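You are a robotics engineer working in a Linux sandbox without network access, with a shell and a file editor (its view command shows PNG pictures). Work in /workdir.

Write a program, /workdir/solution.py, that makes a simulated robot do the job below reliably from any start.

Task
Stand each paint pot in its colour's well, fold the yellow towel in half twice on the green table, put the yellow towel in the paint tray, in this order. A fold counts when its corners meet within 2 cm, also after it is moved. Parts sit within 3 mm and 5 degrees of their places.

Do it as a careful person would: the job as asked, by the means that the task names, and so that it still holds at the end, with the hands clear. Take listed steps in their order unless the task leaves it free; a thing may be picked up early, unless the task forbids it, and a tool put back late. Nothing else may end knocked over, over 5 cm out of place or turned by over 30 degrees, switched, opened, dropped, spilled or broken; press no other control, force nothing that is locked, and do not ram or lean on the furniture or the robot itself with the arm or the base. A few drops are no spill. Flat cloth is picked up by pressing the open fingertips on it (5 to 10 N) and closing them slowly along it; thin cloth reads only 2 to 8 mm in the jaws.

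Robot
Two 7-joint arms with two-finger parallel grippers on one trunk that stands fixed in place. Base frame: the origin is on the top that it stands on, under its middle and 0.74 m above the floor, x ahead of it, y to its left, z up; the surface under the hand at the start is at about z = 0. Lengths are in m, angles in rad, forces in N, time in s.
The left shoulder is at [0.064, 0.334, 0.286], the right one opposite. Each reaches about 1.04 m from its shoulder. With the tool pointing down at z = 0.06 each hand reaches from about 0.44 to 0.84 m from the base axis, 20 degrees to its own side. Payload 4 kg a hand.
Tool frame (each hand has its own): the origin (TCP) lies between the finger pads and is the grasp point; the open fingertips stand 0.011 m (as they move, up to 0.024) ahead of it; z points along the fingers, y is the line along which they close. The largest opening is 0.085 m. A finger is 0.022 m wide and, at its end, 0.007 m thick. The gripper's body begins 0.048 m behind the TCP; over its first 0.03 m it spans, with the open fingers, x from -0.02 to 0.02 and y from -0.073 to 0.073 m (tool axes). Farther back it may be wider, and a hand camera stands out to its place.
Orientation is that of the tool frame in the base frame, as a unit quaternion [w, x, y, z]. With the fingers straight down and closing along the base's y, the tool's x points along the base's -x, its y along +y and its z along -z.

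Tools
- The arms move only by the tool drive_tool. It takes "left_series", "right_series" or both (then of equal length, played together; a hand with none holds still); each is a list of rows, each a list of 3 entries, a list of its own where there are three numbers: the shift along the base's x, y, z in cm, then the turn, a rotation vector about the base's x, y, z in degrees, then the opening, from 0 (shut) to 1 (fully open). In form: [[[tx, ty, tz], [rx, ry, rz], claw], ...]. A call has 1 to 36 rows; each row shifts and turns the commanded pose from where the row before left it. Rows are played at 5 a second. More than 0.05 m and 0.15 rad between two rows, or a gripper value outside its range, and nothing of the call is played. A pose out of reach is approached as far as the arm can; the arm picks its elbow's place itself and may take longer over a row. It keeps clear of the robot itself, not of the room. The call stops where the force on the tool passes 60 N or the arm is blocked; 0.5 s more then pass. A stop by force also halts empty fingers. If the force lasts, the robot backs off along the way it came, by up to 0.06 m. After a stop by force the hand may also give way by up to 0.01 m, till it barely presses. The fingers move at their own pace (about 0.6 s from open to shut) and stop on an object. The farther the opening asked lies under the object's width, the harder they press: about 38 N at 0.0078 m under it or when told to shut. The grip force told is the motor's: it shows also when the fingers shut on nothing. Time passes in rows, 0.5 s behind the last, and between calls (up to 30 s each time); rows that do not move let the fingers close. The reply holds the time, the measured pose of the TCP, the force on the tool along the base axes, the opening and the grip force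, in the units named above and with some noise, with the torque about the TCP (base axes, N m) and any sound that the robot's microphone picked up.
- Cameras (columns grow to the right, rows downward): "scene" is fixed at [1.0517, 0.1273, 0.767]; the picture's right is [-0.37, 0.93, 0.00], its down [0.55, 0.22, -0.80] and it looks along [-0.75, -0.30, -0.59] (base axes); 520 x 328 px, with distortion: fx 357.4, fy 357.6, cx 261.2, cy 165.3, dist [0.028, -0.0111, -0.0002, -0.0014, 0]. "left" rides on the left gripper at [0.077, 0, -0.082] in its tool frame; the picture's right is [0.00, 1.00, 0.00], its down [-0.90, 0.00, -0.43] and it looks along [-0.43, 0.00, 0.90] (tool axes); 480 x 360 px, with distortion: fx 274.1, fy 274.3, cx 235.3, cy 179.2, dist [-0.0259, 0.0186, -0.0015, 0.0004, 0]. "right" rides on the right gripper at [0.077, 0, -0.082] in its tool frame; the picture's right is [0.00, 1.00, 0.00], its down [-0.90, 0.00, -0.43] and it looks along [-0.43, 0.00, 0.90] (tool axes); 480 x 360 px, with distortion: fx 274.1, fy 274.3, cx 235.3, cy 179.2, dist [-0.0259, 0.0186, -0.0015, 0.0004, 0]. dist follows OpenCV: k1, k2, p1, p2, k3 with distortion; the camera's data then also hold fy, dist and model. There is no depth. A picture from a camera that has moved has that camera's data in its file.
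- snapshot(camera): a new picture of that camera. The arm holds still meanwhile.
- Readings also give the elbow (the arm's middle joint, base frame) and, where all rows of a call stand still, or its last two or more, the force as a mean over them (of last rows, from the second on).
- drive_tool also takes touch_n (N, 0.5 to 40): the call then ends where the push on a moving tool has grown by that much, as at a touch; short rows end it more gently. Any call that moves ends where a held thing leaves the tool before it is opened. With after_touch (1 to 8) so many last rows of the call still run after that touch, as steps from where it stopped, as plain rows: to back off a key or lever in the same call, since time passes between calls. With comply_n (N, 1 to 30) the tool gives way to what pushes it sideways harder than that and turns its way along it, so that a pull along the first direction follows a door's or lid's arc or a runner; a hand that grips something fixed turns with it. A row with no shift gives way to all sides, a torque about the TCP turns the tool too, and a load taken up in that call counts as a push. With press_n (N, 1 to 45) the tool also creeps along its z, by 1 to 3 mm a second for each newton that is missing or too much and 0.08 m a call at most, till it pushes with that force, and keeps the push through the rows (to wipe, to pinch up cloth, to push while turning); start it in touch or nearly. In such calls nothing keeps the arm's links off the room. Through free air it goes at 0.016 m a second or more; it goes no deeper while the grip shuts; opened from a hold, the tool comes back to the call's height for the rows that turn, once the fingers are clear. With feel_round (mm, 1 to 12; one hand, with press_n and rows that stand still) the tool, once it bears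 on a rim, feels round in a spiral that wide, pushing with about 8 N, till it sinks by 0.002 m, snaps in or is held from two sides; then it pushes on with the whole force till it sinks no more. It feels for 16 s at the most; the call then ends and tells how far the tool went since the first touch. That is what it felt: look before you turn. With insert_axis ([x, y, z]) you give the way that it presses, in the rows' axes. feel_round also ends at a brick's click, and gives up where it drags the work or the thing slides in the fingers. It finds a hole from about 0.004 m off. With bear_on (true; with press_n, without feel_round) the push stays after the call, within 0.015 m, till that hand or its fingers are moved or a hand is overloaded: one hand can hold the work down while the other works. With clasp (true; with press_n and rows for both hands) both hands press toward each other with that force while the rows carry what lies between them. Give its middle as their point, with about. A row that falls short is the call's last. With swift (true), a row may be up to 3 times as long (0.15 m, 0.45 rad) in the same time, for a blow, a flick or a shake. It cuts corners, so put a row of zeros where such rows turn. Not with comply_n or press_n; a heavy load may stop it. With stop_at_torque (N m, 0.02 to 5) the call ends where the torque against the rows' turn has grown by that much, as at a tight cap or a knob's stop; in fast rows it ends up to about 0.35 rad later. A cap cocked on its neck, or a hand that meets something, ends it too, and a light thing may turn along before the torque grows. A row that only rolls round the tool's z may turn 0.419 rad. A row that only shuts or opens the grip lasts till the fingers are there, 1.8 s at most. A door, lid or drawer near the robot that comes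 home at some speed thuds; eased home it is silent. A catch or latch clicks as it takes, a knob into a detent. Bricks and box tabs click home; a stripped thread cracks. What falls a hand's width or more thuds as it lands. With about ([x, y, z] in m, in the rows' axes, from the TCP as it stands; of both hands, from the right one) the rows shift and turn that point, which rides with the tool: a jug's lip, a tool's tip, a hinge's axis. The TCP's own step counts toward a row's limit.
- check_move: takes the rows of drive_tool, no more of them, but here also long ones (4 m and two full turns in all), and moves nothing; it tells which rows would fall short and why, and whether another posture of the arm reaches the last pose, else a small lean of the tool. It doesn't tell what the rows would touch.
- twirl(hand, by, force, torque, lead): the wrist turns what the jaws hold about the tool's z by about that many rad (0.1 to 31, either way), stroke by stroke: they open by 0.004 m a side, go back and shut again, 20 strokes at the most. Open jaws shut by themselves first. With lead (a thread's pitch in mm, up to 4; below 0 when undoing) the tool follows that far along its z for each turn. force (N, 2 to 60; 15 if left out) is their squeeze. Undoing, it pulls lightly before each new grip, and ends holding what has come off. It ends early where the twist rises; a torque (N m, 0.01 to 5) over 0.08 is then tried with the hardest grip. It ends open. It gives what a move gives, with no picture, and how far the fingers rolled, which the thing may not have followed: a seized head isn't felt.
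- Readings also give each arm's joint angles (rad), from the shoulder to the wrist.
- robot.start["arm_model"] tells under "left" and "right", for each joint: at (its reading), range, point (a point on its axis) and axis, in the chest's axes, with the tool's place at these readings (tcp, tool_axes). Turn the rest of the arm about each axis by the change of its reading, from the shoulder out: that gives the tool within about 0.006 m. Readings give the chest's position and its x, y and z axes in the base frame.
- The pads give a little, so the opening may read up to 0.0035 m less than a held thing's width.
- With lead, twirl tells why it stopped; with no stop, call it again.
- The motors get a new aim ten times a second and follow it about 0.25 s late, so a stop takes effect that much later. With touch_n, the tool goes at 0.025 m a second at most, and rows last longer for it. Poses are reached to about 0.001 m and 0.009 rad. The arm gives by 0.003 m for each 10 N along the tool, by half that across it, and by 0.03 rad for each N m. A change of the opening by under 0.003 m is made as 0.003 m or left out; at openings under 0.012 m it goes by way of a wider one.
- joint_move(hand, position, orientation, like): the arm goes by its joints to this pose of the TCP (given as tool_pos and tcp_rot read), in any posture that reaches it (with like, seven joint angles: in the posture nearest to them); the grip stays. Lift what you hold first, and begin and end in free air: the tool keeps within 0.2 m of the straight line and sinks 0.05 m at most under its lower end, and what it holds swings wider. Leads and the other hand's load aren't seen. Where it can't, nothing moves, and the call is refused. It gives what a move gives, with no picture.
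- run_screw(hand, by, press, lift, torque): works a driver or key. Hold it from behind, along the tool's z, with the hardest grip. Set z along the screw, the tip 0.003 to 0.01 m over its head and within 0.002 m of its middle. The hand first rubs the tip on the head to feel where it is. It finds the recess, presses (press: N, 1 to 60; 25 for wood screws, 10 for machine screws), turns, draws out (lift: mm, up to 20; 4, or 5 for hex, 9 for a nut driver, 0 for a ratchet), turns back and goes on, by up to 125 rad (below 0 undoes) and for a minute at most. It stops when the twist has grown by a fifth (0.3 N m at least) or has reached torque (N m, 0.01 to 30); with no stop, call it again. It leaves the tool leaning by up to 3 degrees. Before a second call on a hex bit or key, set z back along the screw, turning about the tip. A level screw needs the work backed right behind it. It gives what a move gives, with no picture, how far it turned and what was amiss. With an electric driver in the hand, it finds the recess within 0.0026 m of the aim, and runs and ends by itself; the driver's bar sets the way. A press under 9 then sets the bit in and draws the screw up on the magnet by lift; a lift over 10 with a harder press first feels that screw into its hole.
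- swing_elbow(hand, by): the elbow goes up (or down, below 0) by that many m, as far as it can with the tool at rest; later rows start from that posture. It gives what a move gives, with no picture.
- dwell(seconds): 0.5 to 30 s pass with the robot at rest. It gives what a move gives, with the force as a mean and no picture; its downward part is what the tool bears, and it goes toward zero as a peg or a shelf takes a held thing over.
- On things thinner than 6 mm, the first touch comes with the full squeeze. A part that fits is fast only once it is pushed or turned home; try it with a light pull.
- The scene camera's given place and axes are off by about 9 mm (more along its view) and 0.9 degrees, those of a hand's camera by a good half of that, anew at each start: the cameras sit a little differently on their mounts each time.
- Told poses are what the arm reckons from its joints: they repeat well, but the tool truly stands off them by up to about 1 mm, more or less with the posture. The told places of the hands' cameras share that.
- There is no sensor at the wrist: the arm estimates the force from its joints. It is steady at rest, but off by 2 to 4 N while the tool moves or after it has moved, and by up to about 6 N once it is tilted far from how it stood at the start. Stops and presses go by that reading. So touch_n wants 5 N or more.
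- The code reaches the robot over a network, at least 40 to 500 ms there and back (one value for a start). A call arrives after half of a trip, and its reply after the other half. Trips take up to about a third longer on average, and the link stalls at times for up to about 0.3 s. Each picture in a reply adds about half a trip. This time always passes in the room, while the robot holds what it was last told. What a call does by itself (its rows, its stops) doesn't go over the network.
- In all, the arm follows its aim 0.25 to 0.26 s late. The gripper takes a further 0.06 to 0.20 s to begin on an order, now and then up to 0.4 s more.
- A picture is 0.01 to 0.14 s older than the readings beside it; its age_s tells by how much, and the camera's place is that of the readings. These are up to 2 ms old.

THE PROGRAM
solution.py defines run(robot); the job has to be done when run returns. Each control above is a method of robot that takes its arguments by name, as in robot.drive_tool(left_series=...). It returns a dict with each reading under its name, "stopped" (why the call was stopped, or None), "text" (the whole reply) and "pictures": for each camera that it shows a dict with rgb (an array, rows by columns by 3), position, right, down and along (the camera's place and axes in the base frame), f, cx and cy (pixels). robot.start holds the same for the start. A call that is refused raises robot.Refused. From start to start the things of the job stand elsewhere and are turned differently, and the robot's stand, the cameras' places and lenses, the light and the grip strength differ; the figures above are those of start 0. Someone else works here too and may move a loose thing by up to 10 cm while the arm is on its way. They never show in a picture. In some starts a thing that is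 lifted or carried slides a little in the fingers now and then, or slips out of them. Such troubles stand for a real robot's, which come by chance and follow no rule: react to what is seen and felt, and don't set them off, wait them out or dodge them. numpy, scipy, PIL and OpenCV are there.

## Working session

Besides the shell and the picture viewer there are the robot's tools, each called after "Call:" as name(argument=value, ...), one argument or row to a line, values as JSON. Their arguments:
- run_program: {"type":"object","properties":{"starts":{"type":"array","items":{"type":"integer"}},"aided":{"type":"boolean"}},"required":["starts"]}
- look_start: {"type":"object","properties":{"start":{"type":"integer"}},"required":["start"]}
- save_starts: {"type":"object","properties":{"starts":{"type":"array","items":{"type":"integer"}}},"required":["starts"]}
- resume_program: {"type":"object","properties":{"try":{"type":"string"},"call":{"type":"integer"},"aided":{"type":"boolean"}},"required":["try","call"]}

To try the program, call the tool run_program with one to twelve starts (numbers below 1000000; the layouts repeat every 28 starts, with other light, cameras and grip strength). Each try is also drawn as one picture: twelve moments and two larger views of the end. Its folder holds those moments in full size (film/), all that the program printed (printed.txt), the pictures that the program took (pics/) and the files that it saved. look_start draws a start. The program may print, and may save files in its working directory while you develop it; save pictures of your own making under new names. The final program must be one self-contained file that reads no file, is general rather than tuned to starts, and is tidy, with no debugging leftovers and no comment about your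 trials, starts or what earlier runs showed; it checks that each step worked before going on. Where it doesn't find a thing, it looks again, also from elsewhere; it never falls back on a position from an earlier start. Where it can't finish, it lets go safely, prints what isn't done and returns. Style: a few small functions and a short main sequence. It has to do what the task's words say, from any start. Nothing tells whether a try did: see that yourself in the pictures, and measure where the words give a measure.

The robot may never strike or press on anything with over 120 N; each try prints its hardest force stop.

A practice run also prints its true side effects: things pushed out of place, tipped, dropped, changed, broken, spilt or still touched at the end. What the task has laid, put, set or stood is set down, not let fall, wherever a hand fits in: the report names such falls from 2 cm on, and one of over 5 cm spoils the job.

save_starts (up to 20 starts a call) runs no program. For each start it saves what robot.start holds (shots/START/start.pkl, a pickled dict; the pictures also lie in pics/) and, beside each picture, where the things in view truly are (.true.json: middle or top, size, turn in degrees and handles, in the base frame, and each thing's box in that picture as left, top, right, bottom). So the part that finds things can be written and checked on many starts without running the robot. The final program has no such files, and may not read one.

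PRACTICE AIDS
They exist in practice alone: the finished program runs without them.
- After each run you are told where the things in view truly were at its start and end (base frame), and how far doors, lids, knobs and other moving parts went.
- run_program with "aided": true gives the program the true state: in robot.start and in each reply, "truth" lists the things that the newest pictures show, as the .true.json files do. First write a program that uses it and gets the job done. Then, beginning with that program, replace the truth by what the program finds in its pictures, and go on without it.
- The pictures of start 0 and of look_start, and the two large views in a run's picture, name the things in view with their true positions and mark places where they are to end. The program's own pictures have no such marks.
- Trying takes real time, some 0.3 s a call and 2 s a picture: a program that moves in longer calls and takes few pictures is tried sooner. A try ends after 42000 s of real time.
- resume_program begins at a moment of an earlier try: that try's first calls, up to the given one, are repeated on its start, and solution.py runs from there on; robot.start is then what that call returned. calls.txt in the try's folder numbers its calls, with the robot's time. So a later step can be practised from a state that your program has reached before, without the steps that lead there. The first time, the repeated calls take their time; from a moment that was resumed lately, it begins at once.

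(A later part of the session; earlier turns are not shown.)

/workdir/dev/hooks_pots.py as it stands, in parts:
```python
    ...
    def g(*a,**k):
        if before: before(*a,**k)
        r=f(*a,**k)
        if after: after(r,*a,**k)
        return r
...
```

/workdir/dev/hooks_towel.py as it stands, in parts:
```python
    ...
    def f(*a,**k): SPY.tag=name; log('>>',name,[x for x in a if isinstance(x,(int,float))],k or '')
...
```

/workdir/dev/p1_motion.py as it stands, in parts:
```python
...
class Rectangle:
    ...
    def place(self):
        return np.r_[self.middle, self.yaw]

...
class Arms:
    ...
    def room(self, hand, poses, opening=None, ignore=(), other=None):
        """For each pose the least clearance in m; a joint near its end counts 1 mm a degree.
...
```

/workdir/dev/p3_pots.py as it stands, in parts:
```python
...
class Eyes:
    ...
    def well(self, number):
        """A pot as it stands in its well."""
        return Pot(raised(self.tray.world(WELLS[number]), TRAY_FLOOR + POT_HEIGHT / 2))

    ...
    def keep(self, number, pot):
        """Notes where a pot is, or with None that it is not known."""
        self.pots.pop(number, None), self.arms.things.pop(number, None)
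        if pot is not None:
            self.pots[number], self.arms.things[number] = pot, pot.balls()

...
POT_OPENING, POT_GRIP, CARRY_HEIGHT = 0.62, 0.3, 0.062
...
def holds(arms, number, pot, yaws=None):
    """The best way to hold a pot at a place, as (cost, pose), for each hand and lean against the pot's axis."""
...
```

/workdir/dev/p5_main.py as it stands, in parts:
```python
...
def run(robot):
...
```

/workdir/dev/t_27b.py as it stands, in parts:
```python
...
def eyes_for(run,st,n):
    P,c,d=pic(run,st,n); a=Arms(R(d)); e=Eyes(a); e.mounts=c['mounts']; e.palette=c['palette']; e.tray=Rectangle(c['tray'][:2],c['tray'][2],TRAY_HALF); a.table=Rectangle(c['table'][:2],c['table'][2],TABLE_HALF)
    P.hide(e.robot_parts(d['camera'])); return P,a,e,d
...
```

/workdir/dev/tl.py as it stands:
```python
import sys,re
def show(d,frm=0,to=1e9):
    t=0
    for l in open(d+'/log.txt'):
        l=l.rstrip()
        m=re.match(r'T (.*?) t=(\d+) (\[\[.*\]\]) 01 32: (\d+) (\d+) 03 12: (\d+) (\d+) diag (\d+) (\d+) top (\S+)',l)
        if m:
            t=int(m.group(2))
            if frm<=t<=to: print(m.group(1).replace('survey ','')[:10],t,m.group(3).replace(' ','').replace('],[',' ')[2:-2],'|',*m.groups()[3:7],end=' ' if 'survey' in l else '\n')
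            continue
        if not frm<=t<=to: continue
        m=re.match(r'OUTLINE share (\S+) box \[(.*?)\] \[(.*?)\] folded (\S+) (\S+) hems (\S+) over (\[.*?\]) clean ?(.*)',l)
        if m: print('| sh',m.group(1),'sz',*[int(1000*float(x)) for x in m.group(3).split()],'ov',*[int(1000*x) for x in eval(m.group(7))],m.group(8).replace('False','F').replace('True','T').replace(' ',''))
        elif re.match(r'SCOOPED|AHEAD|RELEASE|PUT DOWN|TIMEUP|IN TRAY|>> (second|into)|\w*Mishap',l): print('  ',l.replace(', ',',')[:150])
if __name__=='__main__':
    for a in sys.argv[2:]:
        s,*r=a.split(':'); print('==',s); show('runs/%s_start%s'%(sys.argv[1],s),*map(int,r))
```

```bash
cd /workdir/dev; grep -l 'INSPECT purple \[0.3708\|INSPECT black \[ 0.1644 -0.7287' ../runs/*/log.txt; for f in $(grep -l 'INSPECT purple \[0.3708\|INSPECT black \[ 0.1644 -0.7287' ../runs/*/log.txt); do grep -B6 -m1 'INSPECT purple \[0.3708\|INSPECT black \[ 0.1644 -0.7287' $f | cut -c1-150; done
cat > t_27c.py <<'E'
from t_27b import *
for run,st in(('027',326),('027',120),('027',123),('027',126),('027',118)):
    P,a,e,d=eyes_for(run,st,[int(f.split('/')[-1][1:4]) for f in sorted(glob.glob(f'/workdir/runs/{run}_start{st}/s*_left.pkl'))][3])
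    print(st,e.tray.place())
    for k in range(9):
        out=[]
        for full in(0,1):
            for j in range(9): e.keep(j,e.well(j) if (j<k or full) and j!=k else None)
            h=holds(a,k,e.well(k),e.tray.yaw+np.array([0,180])); out.append([(q[0][0],int(q[1])) for q in sorted(h)])
        if out[0]!=out[1] or len(out[0])<3: print(' ',k,out)
E
python3 t_27c.py
```

```text
../runs/016_start1/log.txt
../runs/016_start9/log.txt
NOTED [('teal', np.float64(7.6)), ('blue', np.float64(3.5)), ('orange', np.float64(7.1)), ('yellow', np.float64(6.4))]
SEARCH black [ 0.1644 -0.7287]
[74] t=223.3 r=734 R 20  [0.1608, -0.7307, 0.1589] F [0.7, 1.8, 0.2] gap 0.0852 q [-0.9, 0.5, 0.6, 1.9, -0.3, 0.9, 2.2]  
[75] snap right 
[77] t=230.8 r=758 R 18  [0.1647, -0.7237, 0.1575] F [-0.4, 1.4, 1.4] gap 0.0852 q [-0.9, 0.4, 0.5, 1.9, -0.3, 0.9, 0.0]  
[78] snap right 
INSPECT black [ 0.1644 -0.7287] (array([ 0.1639, -0.7327,  0.028 ]), array([-0.1348,  0.0242, -0.9906])) true [ 0.166 -0.731  0.024  0.   ]
[211] t=572.5 r=1881 R 3  [0.3708, 0.0126, 0.1815] F [1.7, 0.2, 0.1] gap 0.0528 q [1.6, 0.5, 0.5, 2.0, 0.6, 0.6, -1.7]  
SEARCH purple [0.3708 0.0126]
[213] t=575.9 r=1889 R 7  [0.3677, 0.0141, 0.1589] F [0.9, -0.4, 1.0] gap 0.0851 q [1.0, 0.5, 0.2, 1.7, -0.1, 1.0, -1.2]  
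[214] snap right 
[215] t=581.1 r=1902 R 19  [0.3702, 0.0089, 0.1571] F [2.0, -0.2, 1.2] gap 0.0851 q [0.6, 0.5, -0.3, 1.7, 0.2, 1.0, 0.6]  
[216] snap right 
INSPECT purple [0.3708 0.0126] (array([ 0.386 , -0.069 ,  0.0232]), array([ 0.0451, -0.0536, -0.9975])) true [ 0.388  0.011  0.097 35.   ]
326 [ 0.2853  0.5098 -0.06  ]
  0 [[('l', -48), ('l', -36)], []]
  1 [[('l', -48), ('l', -36)], []]
  2 [[('l', -48), ('l', -36), ('l', -24)], [('l', -24)]]
  3 [[('l', -48), ('l', -36), ('l', -24), ('l', -12)], [('l', -24), ('l', -12)]]
  4 [[('l', -48), ('l', -36), ('l', -24), ('l', -12)], [('l', -24), ('l', -12)]]
  5 [[('l', -48), ('l', -36), ('l', -24), ('l', -12), ('l', 0)], [('l', -24), ('l', -12), ('l', 0)]]
120 [ 0.2857  0.5095 -0.2004]
  0 [[('l', -48), ('l', -36)], []]
  1 [[('l', -48), ('l', -36)], []]
  2 [[('l', -48), ('l', -36), ('l', -24)], [('l', -24)]]
  3 [[('l', -48), ('l', -36), ('l', -24), ('l', -12)], [('l', -24), ('l', -12)]]
  4 [[('l', -48), ('l', -36), ('l', -24), ('l', -12)], [('l', -24), ('l', -12)]]
  5 [[('l', -48), ('l', -36), ('l', -24), ('l', -12), ('l', 0)], [('l', -24), ('l', -12), ('l', 0)]]
123 [ 0.2858  0.1597 -0.0252]
  0 [[('l', -48), ('l', -36), ('l', -24), ('l', -12), ('l', 0), ('l', 12), ('l', 24), ('l', 36), ('r', -48), ('r', -36), ('r', -24), ('r', -12), ('r', 0), ('r', 12), ('r', 24), ('r', 36), ('r', 48), ('r', 60)], [('l', -24), ('l', -12), ('l', 0), ('l', 12), ('l', 24), ('l', 36), ('r', -24), ('r', -12), ('r', 0), ('r', 12), ('r', 24), ('r', 36), ('r', 48)]]
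  1 [[('l', -48), ('l', -36), ('l', -24), ('l', -12), ('l', 0), ('l', 12), ('l', 24), ('l', 36), ('r', -48), ('r', -36), ('r', -24), ('r', -12), ('r', 0), ('r', 12), ('r', 24), ('r', 36), ('r', 48), ('r', 60)], [('l', -24), ('l', -12), ('l', 0), ('l', 12), ('l', 24), ('l', 36), ('r', -24), ('r', -12), ('r', 0), ('r', 12), ('r', 24), ('r', 36), ('r', 48)]]
  2 [[('l', -48), ('l', -36), ('l', -24), ('l', -12), ('l', 0), ('l', 12), ('l', 24), ('l', 36), ('l', 48), ('r', -48), ('r', -36), ('r', -24), ('r', -12), ('r', 0), ('r', 12), ('r', 24), ('r', 36), ('r', 48), ('r', 60)], [('l', -24), ('l', -12), ('l', 0), ('l', 12), ('l', 24), ('l', 36), ('l', 48), ('r', -24), ('r', -12), ('r', 0), ('r', 12), ('r', 24), ('r', 36), ('r', 48)]]
  3 [[('l', -48), ('l', -36), ('l', -24), ('l', -12), ('l', 0), ('l', 12), ('l', 24), ('l', 36), ('l', 48), ('l', 60), ('r', -48), ('r', -36), ('r', -24), ('r', -12), ('r', 0), ('r', 12), ('r', 24), ('r', 36), ('r', 48), ('r', 60)], [('l', -24), ('l', -12), ('l', 0), ('l', 12), ('l', 24), ('l', 36), ('l', 48), ('r', -24), ('r', -12), ('r', 0), ('r', 12), ('r', 24), ('r', 36), ('r', 48)]]
  4 [[('l', -48), ('l', -36), ('l', -24), ('l', -12), ('l', 0), ('l', 12), ('l', 24), ('l', 36), ('l', 48), ('l', 60), ('r', -48), ('r', -36), ('r', -24), ('r', -12), ('r', 0), ('r', 12), ('r', 24), ('r', 36), ('r', 48), ('r', 60)], [('l', -24), ('l', -12), ('l', 0), ('l', 12), ('l', 24), ('l', 36), ('l', 48), ('r', -24), ('r', -12), ('r', 0), ('r', 12), ('r', 24), ('r', 36), ('r', 48)]]
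  5 [[('l', -48), ('l', -36), ('l', -24), ('l', -12), ('l', 0), ('l', 12), ('l', 24), ('l', 36), ('l', 48), ('l', 60), ('r', -48), ('r', -36), ('r', -24), ('r', -12), ('r', 0), ('r', 12), ('r', 24), ('r', 36), ('r', 48), ('r', 60)], [('l', -24), ('l', -12), ('l', 0), ('l', 12), ('l', 24), ('l', 36), ('l', 48), ('r', -24), ('r', -12), ('r', 0), ('r', 12), ('r', 24), ('r', 36), ('r', 48)]]
  6 [[('l', -48), ('l', -36), ('l', -24), ('l', -12), ('l', 0), ('l', 12), ('l', 24), ('l', 36), ('l', 48), ('l', 60), ('r', -48), ('r', -36), ('r', -24), ('r', -12), ('r', 0), ('r', 12), ('r', 24), ('r', 36), ('r', 48)], [('l', -48), ('l', -36), ('l', -24), ('l', -12), ('l', 0), ('l', 12), ('l', 24), ('l', 36), ('l', 48), ('r', -48), ('r', -36), ('r', -24), ('r', -12), ('r', 0), ('r', 12), ('r', 24), ('r', 36), ('r', 48)]]
126 [0.2854 0.1096 0.2913]
  0 [[('l', -48), ('l', -36), ('l', -24), ('l', -12), ('l', 0), ('l', 12), ('l', 24), ('l', 36), ('l', 48), ('r', -48), ('r', -36), ('r', -24), ('r', -12), ('r', 0), ('r', 12), ('r', 24), ('r', 36), ('r', 48), ('r', 60)], [('l', -24), ('l', -12), ('l', 0), ('l', 12), ('l', 24), ('l', 36), ('l', 48), ('r', -24), ('r', -12), ('r', 0), ('r', 12), ('r', 24), ('r', 36), ('r', 48)]]
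  1 [[('l', -48), ('l', -36), ('l', -24), ('l', -12), ('l', 0), ('l', 12), ('l', 24), ('l', 36), ('l', 48), ('l', 60), ('r', -48), ('r', -36), ('r', -24), ('r', -12), ('r', 0), ('r', 12), ('r', 24), ('r', 36), ('r', 48), ('r', 60)], [('l', -24), ('l', -12), ('l', 0), ('l', 12), ('l', 24), ('l', 36), ('l', 48), ('r', -24), ('r', -12), ('r', 0), ('r', 12), ('r', 24), ('r', 36), ('r', 48)]]
  2 [[('l', -48), ('l', -36), ('l', -24), ('l', -12), ('l', 0), ('l', 12), ('l', 24), ('l', 36), ('l', 48), ('l', 60), ('r', -48), ('r', -36), ('r', -24), ('r', -12), ('r', 0), ('r', 12), ('r', 24), ('r', 36), ('r', 48), ('r', 60)], [('l', -24), ('l', -12), ('l', 0), ('l', 12), ('l', 24), ('l', 36), ('l', 48), ('r', -24), ('r', -12), ('r', 0), ('r', 12), ('r', 24), ('r', 36), ('r', 48)]]
  3 [[('l', -48), ('l', -36), ('l', -24), ('l', -12), ('l', 0), ('l', 12), ('l', 24), ('l', 36), ('l', 48), ('l', 60), ('r', -48), ('r', -36), ('r', -24), ('r', -12), ('r', 0), ('r', 12), ('r', 24), ('r', 36), ('r', 48), ('r', 60)], [('l', -24), ('l', -12), ('l', 0), ('l', 12), ('l', 24), ('l', 36), ('l', 48), ('r', -24), ('r', -12), ('r', 0), ('r', 12), ('r', 24), ('r', 36), ('r', 48)]]
  4 [[('l', -48), ('l', -36), ('l', -24), ('l', -12), ('l', 0), ('l', 12), ('l', 24), ('l', 36), ('l', 48), ('l', 60), ('r', -48), ('r', -36), ('r', -24), ('r', -12), ('r', 0), ('r', 12), ('r', 24), ('r', 36), ('r', 48), ('r', 60)], [('l', -24), ('l', -12), ('l', 0), ('l', 12), ('l', 24), ('l', 36), ('l', 48), ('r', -24), ('r', -12), ('r', 0), ('r', 12), ('r', 24), ('r', 36), ('r', 48)]]
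  5 [[('l', -48), ('l', -36), ('l', -24), ('l', -12), ('l', 0), ('l', 12), ('l', 24), ('l', 36), ('l', 48), ('l', 60), ('r', -48), ('r', -36), ('r', -24), ('r', -12), ('r', 0), ('r', 12), ('r', 24), ('r', 36), ('r', 48), ('r', 60)], [('l', -24), ('l', -12), ('l', 0), ('l', 12), ('l', 24), ('l', 36), ('l', 48), ('r', -24), ('r', -12), ('r', 0), ('r', 12), ('r', 24), ('r', 36), ('r', 48)]]
  6 [[('l', -48), ('l', -36), ('l', -24), ('l', -12), ('l', 0), ('l', 12), ('l', 24), ('l', 36), ('l', 48), ('l', 60), ('r', -48), ('r', -36), ('r', -24), ('r', -12), ('r', 0), ('r', 12), ('r', 24), ('r', 36), ('r', 48)], [('l', -48), ('l', -36), ('l', -24), ('l', -12), ('l', 0), ('l', 12), ('l', 24), ('l', 36), ('l', 48), ('r', -48), ('r', -36), ('r', -24), ('r', -12), ('r', 0), ('r', 12), ('r', 24), ('r', 36), ('r', 48)]]
118 [  0.5639   0.2996 -45.1525]
  0 [[('l', -48), ('l', -36), ('l', -24), ('l', -12), ('l', 0), ('l', 12), ('l', 24), ('l', 36), ('r', -48), ('r', -36), ('r', -24), ('r', 24), ('r', 36), ('r', 48), ('r', 60)], [('l', -24), ('l', -12), ('l', 0), ('l', 12), ('l', 24), ('l', 36), ('r', -24), ('r', 24), ('r', 36), ('r', 48)]]
  1 [[('l', -48), ('l', -36), ('l', -24), ('l', -12), ('l', 0), ('l', 12), ('l', 24), ('l', 36), ('l', 48), ('r', -48), ('r', -36), ('r', -24), ('r', 24), ('r', 36), ('r', 48), ('r', 60)], [('l', -24), ('l', -12), ('l', 0), ('l', 12), ('l', 24), ('l', 36), ('l', 48), ('r', -24), ('r', 24), ('r', 36), ('r', 48)]]
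  2 [[('l', -48), ('l', -36), ('l', -24), ('l', -12), ('l', 0), ('l', 12), ('l', 24), ('l', 36), ('l', 48), ('l', 60), ('r', -48), ('r', -36), ('r', -24), ('r', -12), ('r', 12), ('r', 24), ('r', 36), ('r', 48), ('r', 60)], [('l', -36), ('l', -24), ('l', -12), ('l', 0), ('l', 12), ('l', 24), ('l', 36), ('l', 48), ('r', -24), ('r', -12), ('r', 12), ('r', 24), ('r', 36), ('r', 48)]]
  3 [[('l', -48), ('l', -36), ('l', -24), ('l', -12), ('l', 0), ('l', 12), ('l', 24), ('l', 36), ('l', 48), ('r', -48), ('r', -36), ('r', -24), ('r', -12), ('r', 12), ('r', 24), ('r', 36), ('r', 48), ('r', 60)], [('l', -24), ('l', -12), ('l', 0), ('l', 12), ('l', 24), ('l', 36), ('l', 48), ('r', -24), ('r', -12), ('r', 12), ('r', 24), ('r', 36), ('r', 48)]]
  4 [[('l', -48), ('l', -36), ('l', -24), ('l', -12), ('l', 0), ('l', 12), ('l', 24), ('l', 36), ('l', 48), ('r', -48), ('r', -36), ('r', -24), ('r', -12), ('r', 0), ('r', 12), ('r', 24), ('r', 36), ('r', 48)], [('l', -24), ('l', -12), ('l', 0), ('l', 12), ('l', 24), ('l', 36), ('l', 48), ('r', -24), ('r', -12), ('r', 0), ('r', 12), ('r', 24), ('r', 36), ('r', 48)]]
  5 [[('l', -36), ('l', -24), ('l', -12), ('l', 0), ('l', 12), ('l', 24), ('l', 36), ('r', -36), ('r', -24), ('r', -12), ('r', 0), ('r', 12), ('r', 24), ('r', 36)], [('l', -24), ('l', -12), ('l', 0), ('l', 12), ('l', 24), ('l', 36), ('r', -24), ('r', -12), ('r', 0), ('r', 12), ('r', 24), ('r', 36)]]
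```

```bash
cd /workdir; cat dev/stage.py dev/stage2.py; python3 dev/stage.py 027; python3 dev/stage2.py 027
```

```text
import sys,re,glob,numpy as np
def rows(d):
    out=[];last=None
    for l in open(d+'/log.txt'):
        m=re.match(r'T (.*?) t=(\d+) (\[\[.*\]\]) 01',l)
        if m: last=np.array(eval(m.group(3))); out.append(('T',m.group(1),last))
        elif l.startswith('RELEASE'): out.append(('R',l.split()[1],np.array([t for t,g in eval(l.split(' ',2)[2])])*1000))
        elif l.startswith('AHEAD'): out.append(('A','',np.array(eval(re.match(r'AHEAD (\[\[.*?\]\])',l).group(1)))*1000))
        elif l.startswith('SCOOPED'): out.append(('S',l,None))
        elif l.startswith('>> second_fold'): out.append(('2','',None))
        elif l.startswith('>> into_tray'): out.append(('3','',None))
    return out
f=lambda a:' '.join('%4d'%x for x in np.ravel(np.round(a)))
if __name__=='__main__':
  for d in sorted(sum([glob.glob('runs/%s_start*'%r) for r in sys.argv[1:]],[])):
    o=rows(d); k=[x[0] for x in o]
    if '3' not in k: continue
    i2=len(k)-1-k[::-1].index('2'); i3=len(k)-1-k[::-1].index('3')
    c1=[x for x in o[:i2] if x[0]=='T'][-1][2]; rel=[x for x in o[:i2] if x[0]=='T' and x[1]=='release'][-1][2]
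    up=np.argsort(-rel[:,2])[:2]; up=up[np.argsort(-rel[up,1])]; lo=[i for i in range(4) if i not in up]; lo=np.array(lo)[np.argsort(-rel[lo,1])]
    A=[x for x in o[:i2] if x[0]=='A'][-1][2]; ca=[x for x in o[:i2] if x[0]=='T' and x[1]=='ahead'][-1][2]
    print(d[5:],'up',up,'F1 up-lo L,R',f((c1[up]-c1[lo])[:,:2]),'| seen-true',f(A-ca[lo,:2]),'| lo moved',f((c1[lo]-ca[lo])[:,:2]),'| z',f(c1[up,2]))
import sys,glob,numpy as np
sys.path.insert(0,'dev')
from stage import rows,f
spread=lambda c:np.linalg.norm(c[:,None]-c[None],axis=-1).max()
for d in sorted(sum([glob.glob('runs/%s_start*'%r) for r in sys.argv[1:]],[])):
    o=rows(d); k=[x[0] for x in o]
    if '3' not in k: continue
    i2=len(k)-1-k[::-1].index('2'); i3=len(k)-1-k[::-1].index('3')
    rel1=[x for x in o[:i2] if x[0]=='T' and x[1]=='release'][-1][2]; up1=set(np.argsort(-rel1[:,2])[:2])
    a=[x for x in o[i2:i3] if x[0]=='T' and x[1]=='ahead'][-1][2]; up2=set(np.argsort(-a[:,2])[:2])
    # bottom to top
    order=[(set(range(4))-up1-up2).pop(),(up1-up2).pop(),(up1&up2).pop(),(up2-up1).pop()]
    c2=[x for x in o[:i3] if x[0]=='T'][-1][2][order]
    s=[i for i in range(i3,len(o)) if o[i][0]=='S']
    if not s: continue
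    c3=[x for x in o[:s[-1]] if x[0]=='T'][-1][2][order]; c4=[x for x in o if x[0]=='T'][-1][2][order]
    rot=lambda c:np.c_[-c[:,1],c[:,0],c[:,2]]
    c3,c4=rot(c3),rot(c4)
    print(d[9:],'| across',f(c2[1:,0]-c2[0,0]),'>',f(c4[1:,0]-c4[0,0]),'| along',f(c2[1:,1]-c2[0,1]),'>',f(c3[1:,1]-c3[0,1]),'>',f(c4[1:,1]-c4[0,1]),'| z',f(c4[:,2]),'| spread',f([spread(c2),spread(c4)]),'lo moved',f(c2[0,:2]-a[order[0],:2]))
027_start118 up [2 1] F1 up-lo L,R    3    1    0    1 | seen-true   -1    3    8   36 | lo moved    0    2    0    0 | z    4    9
027_start120 up [3 0] F1 up-lo L,R   -8    4    8   10 | seen-true    1    1    1   48 | lo moved    4    0   -1    0 | z    5    3
027_start123 up [3 0] F1 up-lo L,R  -19    5   10    8 | seen-true   -2  -24   11   -9 | lo moved    0    0    5   -3 | z   16    8
027_start126 up [3 0] F1 up-lo L,R   -3   -2    4    5 | seen-true    0  -23    1   -3 | lo moved    2    0    0    0 | z    5    2
027_start131 up [3 0] F1 up-lo L,R   -5    0   -5    3 | seen-true    1    1   -1   41 | lo moved    3    2   22    0 | z    4    3
027_start136 up [2 1] F1 up-lo L,R    1    3    4    5 | seen-true    0    2    5   39 | lo moved    1    1    0    0 | z    2    4
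027_start310 up [3 0] F1 up-lo L,R   -3    5   12    7 | seen-true   -1    6    7   33 | lo moved    0    0    0    0 | z    3    2
027_start318 up [2 1] F1 up-lo L,R   -2    5    2    6 | seen-true    4  -27    3   -1 | lo moved    8    2    0    0 | z    2    4
027_start321 up [2 1] F1 up-lo L,R    6    6   -2    3 | seen-true    3  -31    2   -2 | lo moved    0    0    3    0 | z    3    4
027_start323 up [2 1] F1 up-lo L,R    4    6    0    3 | seen-true    1  -27    0   -5 | lo moved    0    0    0    0 | z    3    3
027_start329 up [2 1] F1 up-lo L,R    1    3    4    7 | seen-true    6  -31    0   -1 | lo moved    1    2    0    0 | z    3    3
start118 | across    2   -4   11 >    1   -3   12 | along    4    1    4 >    3    2    3 >   -1    1    1 | z    6    8    9   11 | spread   16   15 lo moved  -25    1
start120 | across   -6   -7   -5 >   -3   -2    2 | along   -9   -5  -10 >   -5   -1   -4 >   -2    4    4 | z    6    8   10   13 | spread   16    9 lo moved  -12    3
start123 | across   -8   -2   -3 >   -9   -1    2 | along  -14    5    0 >  -11    7    1 >   -6   11   11 | z    9   11    6    9 | spread   20   20 lo moved  -12    2
start126 | across    0    0    3 >   -4   -2    4 | along   -4   -2   -4 >    4    6    4 >    2    2    2 | z    6   12   13   13 | spread    7    8 lo moved  -12    2
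start131 | across   -2   -6    2 >   -2   -5    3 | along   -5   -1    3 >   -2    3    6 >   -6    3    8 | z    6    8   10   15 | spread   15   16 lo moved  -11    1
start136 | across   -2   -2    1 >   -4   -2    4 | along    2    7    6 >    1    6    4 >   -2   11   11 | z    6    7    6   10 | spread    8   16 lo moved  -14   -2
start310 | across   -7   -8   -4 >   -6   -5    0 | along   -5   -5  -11 >   -4   -4   -9 >   -3   -1   -6 | z    6    9   11   12 | spread   13    8 lo moved  -14    0
start318 | across   -5   -3    0 >   -4    0    4 | along   -2   -1    0 >   -2    0    1 >   -1    4    5 | z    6    7    8   12 | spread    7   11 lo moved  -15    3
start321 | across   -6   -3    2 >   -5    1    6 | along    5    8   11 >    5    9   10 >    1   10   12 | z    6    8    8   11 | spread   12   16 lo moved  -12    1
start323 | across   -7   -6   -1 >   -6   -2    3 | along    3    5    8 >    2    5    7 >    0    7    9 | z    6    8    8   12 | spread    9   13 lo moved  -15    1
start329 | across   -5   -1    0 >   -3    3    4 | along   -1    6    4 >   -1    5    4 >   -3    7    7 | z    6    7    8   10 | spread    8   13 lo moved  -16    2
```

```bash
cd /workdir; python3 dev/stage2.py 019 020 | cut -c1-170; grep -n "FOLD_ALLOWANCES =" dev/p4_v019.py dev/p4_v020.py
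```

```text
start57 | across   -6   -5   -4 >   -8   -2    1 | along  -16   -1    2 >  -16    0    3 >  -13    3    8 | z    6    8    8    8 | spread   18   23 lo moved  -15    2
start60 | across   -8   -6   -2 >   -8   -3    2 | along   -3    3    5 >   -3    3    5 >   -1   11   13 | z    6    7    6    9 | spread   11   17 lo moved  -14    0
start63 | across    4    1    9 >    0   -1    8 | along    4    6    9 >    5    6    9 >    2    5    7 | z    6    7    9   11 | spread   13   12 lo moved  -17    1
start68 | across   -5   -3   -1 >   -2    0    5 | along   -2    1    3 >   -3    2    3 >   -1    1    2 | z    6    7    8   11 | spread    8    9 lo moved  -14    2
start72 | across   -4   -6   -3 >   -4   -5    2 | along   -1    0   -5 >   -1    0   -3 >    0    1    0 | z    6    8    9   11 | spread    8    7 lo moved  -15    3
start73 | across   -8   -6   -4 >   -5   -4    0 | along   -1   -4   -5 >   -2   -4   -4 >    1   -3   -1 | z    6    8    9   13 | spread    8    7 lo moved  -19    4
start76 | across   -1    0    4 >   -4   -1    3 | along   -1    3    5 >    0    3    6 >   -1    1    2 | z    7    8    9   13 | spread    8    9 lo moved  -18    0
start78 | across   -4    0    4 >   -4    0    5 | along   -4   -3    1 >   -4   -2    3 >   -7   -3    1 | z    6    7    9   11 | spread   11   13 lo moved  -14    3
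start79 | across   -3   -3   -2 >   -3   -1    2 | along    0    2    2 >    1    3    4 >    0    3    3 | z    6    8    8   12 | spread    6    7 lo moved  -15    0
start81 | across   -1   -2    3 >    0    0    8 | along    1    2    5 >    0    2    5 >    1    4    6 | z    6    8    9   11 | spread    8   11 lo moved  -14    3
start82 | across   -3   -1    0 >   -4   -1    3 | along   -4   -1   -3 >   -4   -1   -2 >   -2    1    1 | z    7    8    9   13 | spread    5    9 lo moved  -17    3
start93 | across   -7   -6   -6 >   -5   -4    1 | along  -26  -17   -8 >  -19  -10   -1 >  -25  -16   -4 | z    6   10   12   14 | spread   27   26 lo moved   -9    7
start112 | across   -7   -9   -4 >   -5   -4    3 | along    1   -2    1 >    1    1    5 >    1    2    4 | z    6    8    9   12 | spread   10    9 lo moved  -12    1
start115 | across   -3   -3    3 >   -6   -5    3 | along    1   -5   -3 >    1   -4   -1 >    0   -1    2 | z    6    8    9   12 | spread   10   10 lo moved  -16    6
start117 | across   -6   -6   -4 >   -6   -4    0 | along    2    3    4 >    2    4    4 >    0    4    5 | z    6    8    8   12 | spread    8    9 lo moved  -11    2
start139 | across   -1   -1    2 >   -3   -1    1 | along   -4   -8   -4 >   -3   -7   -3 >    3    1    4 | z    6    7    9   13 | spread    9    8 lo moved  -13    4
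start57 | across   -4   -5   -2 >   -6   -3    3 | along   -1    3    4 >   -1    4    4 >   -4    7    7 | z    6    7    7   10 | spread    7   15 lo moved  -15    0
start93 | across    0   -1    2 >   -1    0    6 | along   -1    3    1 >   -1    3    1 >    0    4    5 | z    6    8   10   10 | spread    5    9 lo moved   -9    0
dev/p4_v019.py:14:FOLD_ALLOWANCES = {1: (0.001, 0.004), 2: (-0.005, 0.005)}
dev/p4_v020.py:14:FOLD_ALLOWANCES = (0.001, 0.004), (-0.005, 0.005)
```

```bash
cd /workdir; cat > dev/t_opt.py <<'E'
import subprocess,re,numpy as np,sys
from itertools import product
out=subprocess.run(['python3','dev/stage2.py',*sys.argv[1:]],capture_output=True,text=True).stdout
C=[]
for l in out.splitlines():
    p=l.split('|'); g=lambda s:np.array(s.split(),float)
    x=g(p[1].split('>')[-1]); y=g(p[2].split('>')[-1]); z=g(p[3][2:])
    C.append(np.c_[np.r_[0,x],np.r_[0,y],z])
C=np.array(C); sp=lambda C:np.linalg.norm(C[:,:,None]-C[:,None],axis=-1).max((1,2))
C=C[sp(C)<22]
res=[]
for a2,x2,a1,x1 in product(range(-6,3),range(-5,4),range(-3,6),range(-5,6)):
    D=C.copy(); D[:,2:,1]+=a2; D[:,2:,0]+=x2; D[:,1:3,1]+=a1; D[:,1,0]+=x1; D[:,2,0]+=x1
    s=sp(D); res.append(((s**4).mean()**.25,s.mean(),s.max(),a2,x2,a1,x1))
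print(len(C),'now',[r for r in res if r[3:]==(0,0,0,0)]); 
for r in sorted(res)[:6]: print(np.round(r,1))
E
python3 dev/t_opt.py 019 020 027
```

```text
27 now [(np.float64(12.97445658292222), np.float64(11.39764806973839), np.float64(20.346989949375804), 0, 0, 0, 0)]
[ 8.8  7.9 13.9 -5.  -3.   1.   4. ]
[ 8.8  7.9 13.6 -5.  -4.   1.   5. ]
[ 8.8  7.9 13.9 -5.  -3.   2.   4. ]
[ 8.9  7.9 13.9 -5.  -3.   1.   5. ]
[ 8.9  7.9 13.6 -5.  -4.   1.   4. ]
[ 8.9  7.9 13.6 -5.  -4.   2.   4. ]
```

```bash
cd /workdir; sed -i 's/D\[:,2,0\]+=x1/D[:,2,0]-=x1/' dev/t_opt.py; python3 dev/t_opt.py 019 020 027; cat > dev/t_27d.py <<'E'
from t_27b import *
for run,st in(('027',326),):
    P,a,e,d=eyes_for(run,st,[int(f.split('/')[-1][1:4]) for f in sorted(glob.glob(f'/workdir/runs/{run}_start{st}/s*_left.pkl'))][3])
    for k in range(3):
        for j in range(9): e.keep(j,e.well(j) if j!=k else None)
        for yaws in (e.tray.yaw+np.array([0,180,-15,15,165,195]),None):
            h=holds(a,k,e.well(k),yaws); print(k,{(q[0][0],int(q[1])):(round(v[0],1),round(v[1][3]),round(1000*a.room(q[0],v[1],POT_OPENING,[k],False)[0],1)) for q,v in h.items()})
E
cd dev; python3 t_27d.py
```

```text
27 now [(np.float64(12.97445658292222), np.float64(11.39764806973839), np.float64(20.346989949375804), 0, 0, 0, 0)]
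[ 9.6  8.7 14.3 -5.  -4.   2.  -1. ]
[ 9.7  8.8 14.8 -5.  -5.   2.  -2. ]
[ 9.7  8.8 14.3 -6.  -4.   2.  -1. ]
[ 9.7  8.8 14.3 -5.  -4.   1.  -1. ]
[ 9.7  8.8 15.3 -5.  -3.   2.   0. ]
[ 9.7  8.7 15.2 -4.  -4.   2.  -1. ]
0 {('l', -36): (np.float64(6.2), 195, np.float64(4.6))}
0 {('l', -36): (np.float64(6.2), 195, np.float64(4.6)), ('r', -36): (np.float64(8.8), 150, np.float64(2.2)), ('r', 36): (np.float64(8.5), 330, np.float64(2.2))}
1 {('l', -36): (np.float64(6.2), 195, np.float64(4.6)), ('l', -24): (np.float64(6.1), 195, np.float64(2.4))}
1 {('l', -36): (np.float64(6.2), 195, np.float64(4.6)), ('l', -24): (np.float64(6.0), 210, np.float64(2.5)), ('r', -36): (np.float64(8.8), 150, np.float64(2.1)), ('r', 36): (np.float64(8.6), 330, np.float64(2.1)), ('r', -24): (np.float64(7.6), 150, np.float64(2.6)), ('r', 24): (np.float64(7.4), 330, np.float64(2.6))}
2 {('l', -36): (np.float64(6.2), 195, np.float64(4.6)), ('l', -24): (np.float64(3.6), 195, np.float64(8.6))}
2 {('l', -36): (np.float64(6.2), 195, np.float64(4.6)), ('l', -24): (np.float64(3.6), 195, np.float64(8.6)), ('r', -36): (np.float64(8.7), 150, np.float64(2.1)), ('r', 36): (np.float64(8.7), 330, np.float64(2.1))}
```

```bash
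cd /workdir; grep -H "passed its limit" runs/01[789]_start*/log.txt runs/02*_start*/log.txt | cut -c6-250 | sed 's/stopped in row/row/; s/the force on the tool passed its limit at//' | cut -c1-210
```

```text
027_start123/log.txt:[176] t=414.8 r=1318 L 12 {'press_n': 8} [0.4073, -0.0953, 0.0266] F [1.8, 0.1, -0.4] gap 0.0129 q [0.8, 0.9, -0.0, 1.5, -0.0, 0.8, -1.9] row 12 (right hand):  62 N (the re
027_start123/log.txt:[176] t=414.8 r=1318 R 12 {'press_n': 8} [0.2372, -0.3863, 0.0297] F [-1.5, 0.5, -0.1] gap 0.0122 q [-0.4, 0.6, -0.1, 2.3, 0.0, 0.6, -1.2] row 12 (right hand):  62 N (the r
```

```bash
cd /workdir; python3 dev/tl.py 027 310 | head -24 | cut -c1-200; for s in 120 131 136 118 126 318 321 323 329; do echo $s $(grep -c '>> draw_over' runs/027_start$s/log.txt) $(grep -c 'SCOOPED' runs/027_start$s/log.txt) $(grep -c 'left the tool' runs/027_start$s/log.txt) $(grep -c 'MOVED.*False' runs/027_start$s/log.txt) $(grep -c 'LOWER False' runs/027_start$s/log.txt) $(grep 'PUT DOWN' runs/027_start$s/log.txt | cut -c28-60 | tr '\n' '|'); done
```

```text
== 310
 396 -229,14,1 -130,111,1 -183,271,1 -240,39,1 | 139 239 27 168 | sh 0.25 sz 159 259 ov -115 -151 []
pull_apart 408 -256,-164,1 -85,36,1 -47,209,1 -322,124,1 | 263 288 295 177 | sh 0.36 sz 165 446 ov -7 -31 []
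draw_over_ 423 -297,-158,1 29,16,-31 -75,275,1 -418,98,1 | 371 386 284 281 | sh 0.93 sz 392 305 ov -61 19 [(27,211,F),(-156,271,F)]
offer_hem 435 -384,-177,1 -17,-176,2 -14,118,1 -386,109,1 | 367 372 286 294 | sh 0.69 sz 382 301 ov -15 -11 [(3,250,T)]
haul_in 445 -362,-164,1 16,-147,0 16,146,-9 -370,120,1 | 378 387 285 293 | sh 0.75 sz 391 303 ov 13 19 [(0,294,T)]
   SCOOPED [1,1] [0.013 0.017] [([0.005,0.116,0.007],0.0016),([0.005,-0.116,0.009],0.0021)]
scooped 459 -360,-166,1 14,-140,28 14,142,23 -369,120,1 | 376 384 287 282
hang 465 38,-156,-62 35,-141,334 36,143,332 22,127,-63 | 396 396 283 284
   AHEAD [[-0.049,0.127],[-0.055,-0.157]] 0.007 tips [[-0.124,0.117,0.084],[-0.126,-0.116,0.085]]
ahead 471 -63,-169,1 -123,-141,105 -121,144,100 -47,120,3 | 124 124 290 284
   AHEAD [[-0.047,0.127],[-0.057,-0.171]] 0.008 tips [[-0.127,0.107,0.102],[-0.134,-0.126,0.101]]
ahead 473 -63,-169,1 -131,-150,121 -123,132,118 -47,120,3 | 139 138 290 282
   PUT DOWN <run_path>.Mishap: the towel's lower half is not where it should be
   RELEASE 0 [([-0.06,0.098,0.009],0.0016),([-0.072,-0.135,0.011],0.0021)]
release 476 -50,-170,1 -63,-159,30 -52,124,25 -48,120,3 | 34 23 290 283
ahead 485 -49,-170,1 -47,-163,3 -44,129,2 -48,120,1 | 8 10 290 292 | sh 0.42 sz 200 306 ov -45 -43 []
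pull_apart 495 -45,-113,1 -48,-102,3 -22,186,3 -24,179,1 | 12 8 293 289 | sh 0.47 sz 198 307 ov -23 -41 [(-6,287,F),(177,276,F)]
draw_over_ 510 -115,-149,1 -121,-143,3 -114,149,2 -113,145,1 | 9 4 294 292 | sh 0.51 sz 203 302 ov -113 -113 [(0,298,F),(-180,298,T)]
offer_hem 521 15,-151,1 10,-145,3 15,148,1 16,144,-1 | 8 5 295 293 | sh 0.49 sz 200 302 ov 17 19 [(0,300,F),(-180,296,T)]
   SCOOPED [1,1] [0.015 0.017] [([0.004,0.116,0.007],0.0023),([0.005,-0.12,0.008],0.0029)]
scooped 535 12,-147,22 10,-142,20 11,144,20 11,141,17 | 6 4 288 286
hang 541 35,-145,330 34,-140,327 35,147,330 36,144,328 | 6 4 289 287
   PUT DOWN <run_path>.Mishap: the towel is not smooth yet and has to be taken by its other hem
120 1 4 0 0 0 the towel is not smooth yet and |
131 1 4 0 0 0 the towel is not smooth yet and |
136 1 3 1 1 0
118 1 5 0 1 0 the towel is not smooth yet and | the towel is not smooth yet and | the towel is not in both hands|
126 1 4 1 1 0 the towel is not smooth yet and |
318 1 3 0 0 0
321 1 3 0 1 0
323 1 3 1 1 0
329 2 5 0 0 2 the towel is not smooth yet and | the towel is not smooth yet and |
```

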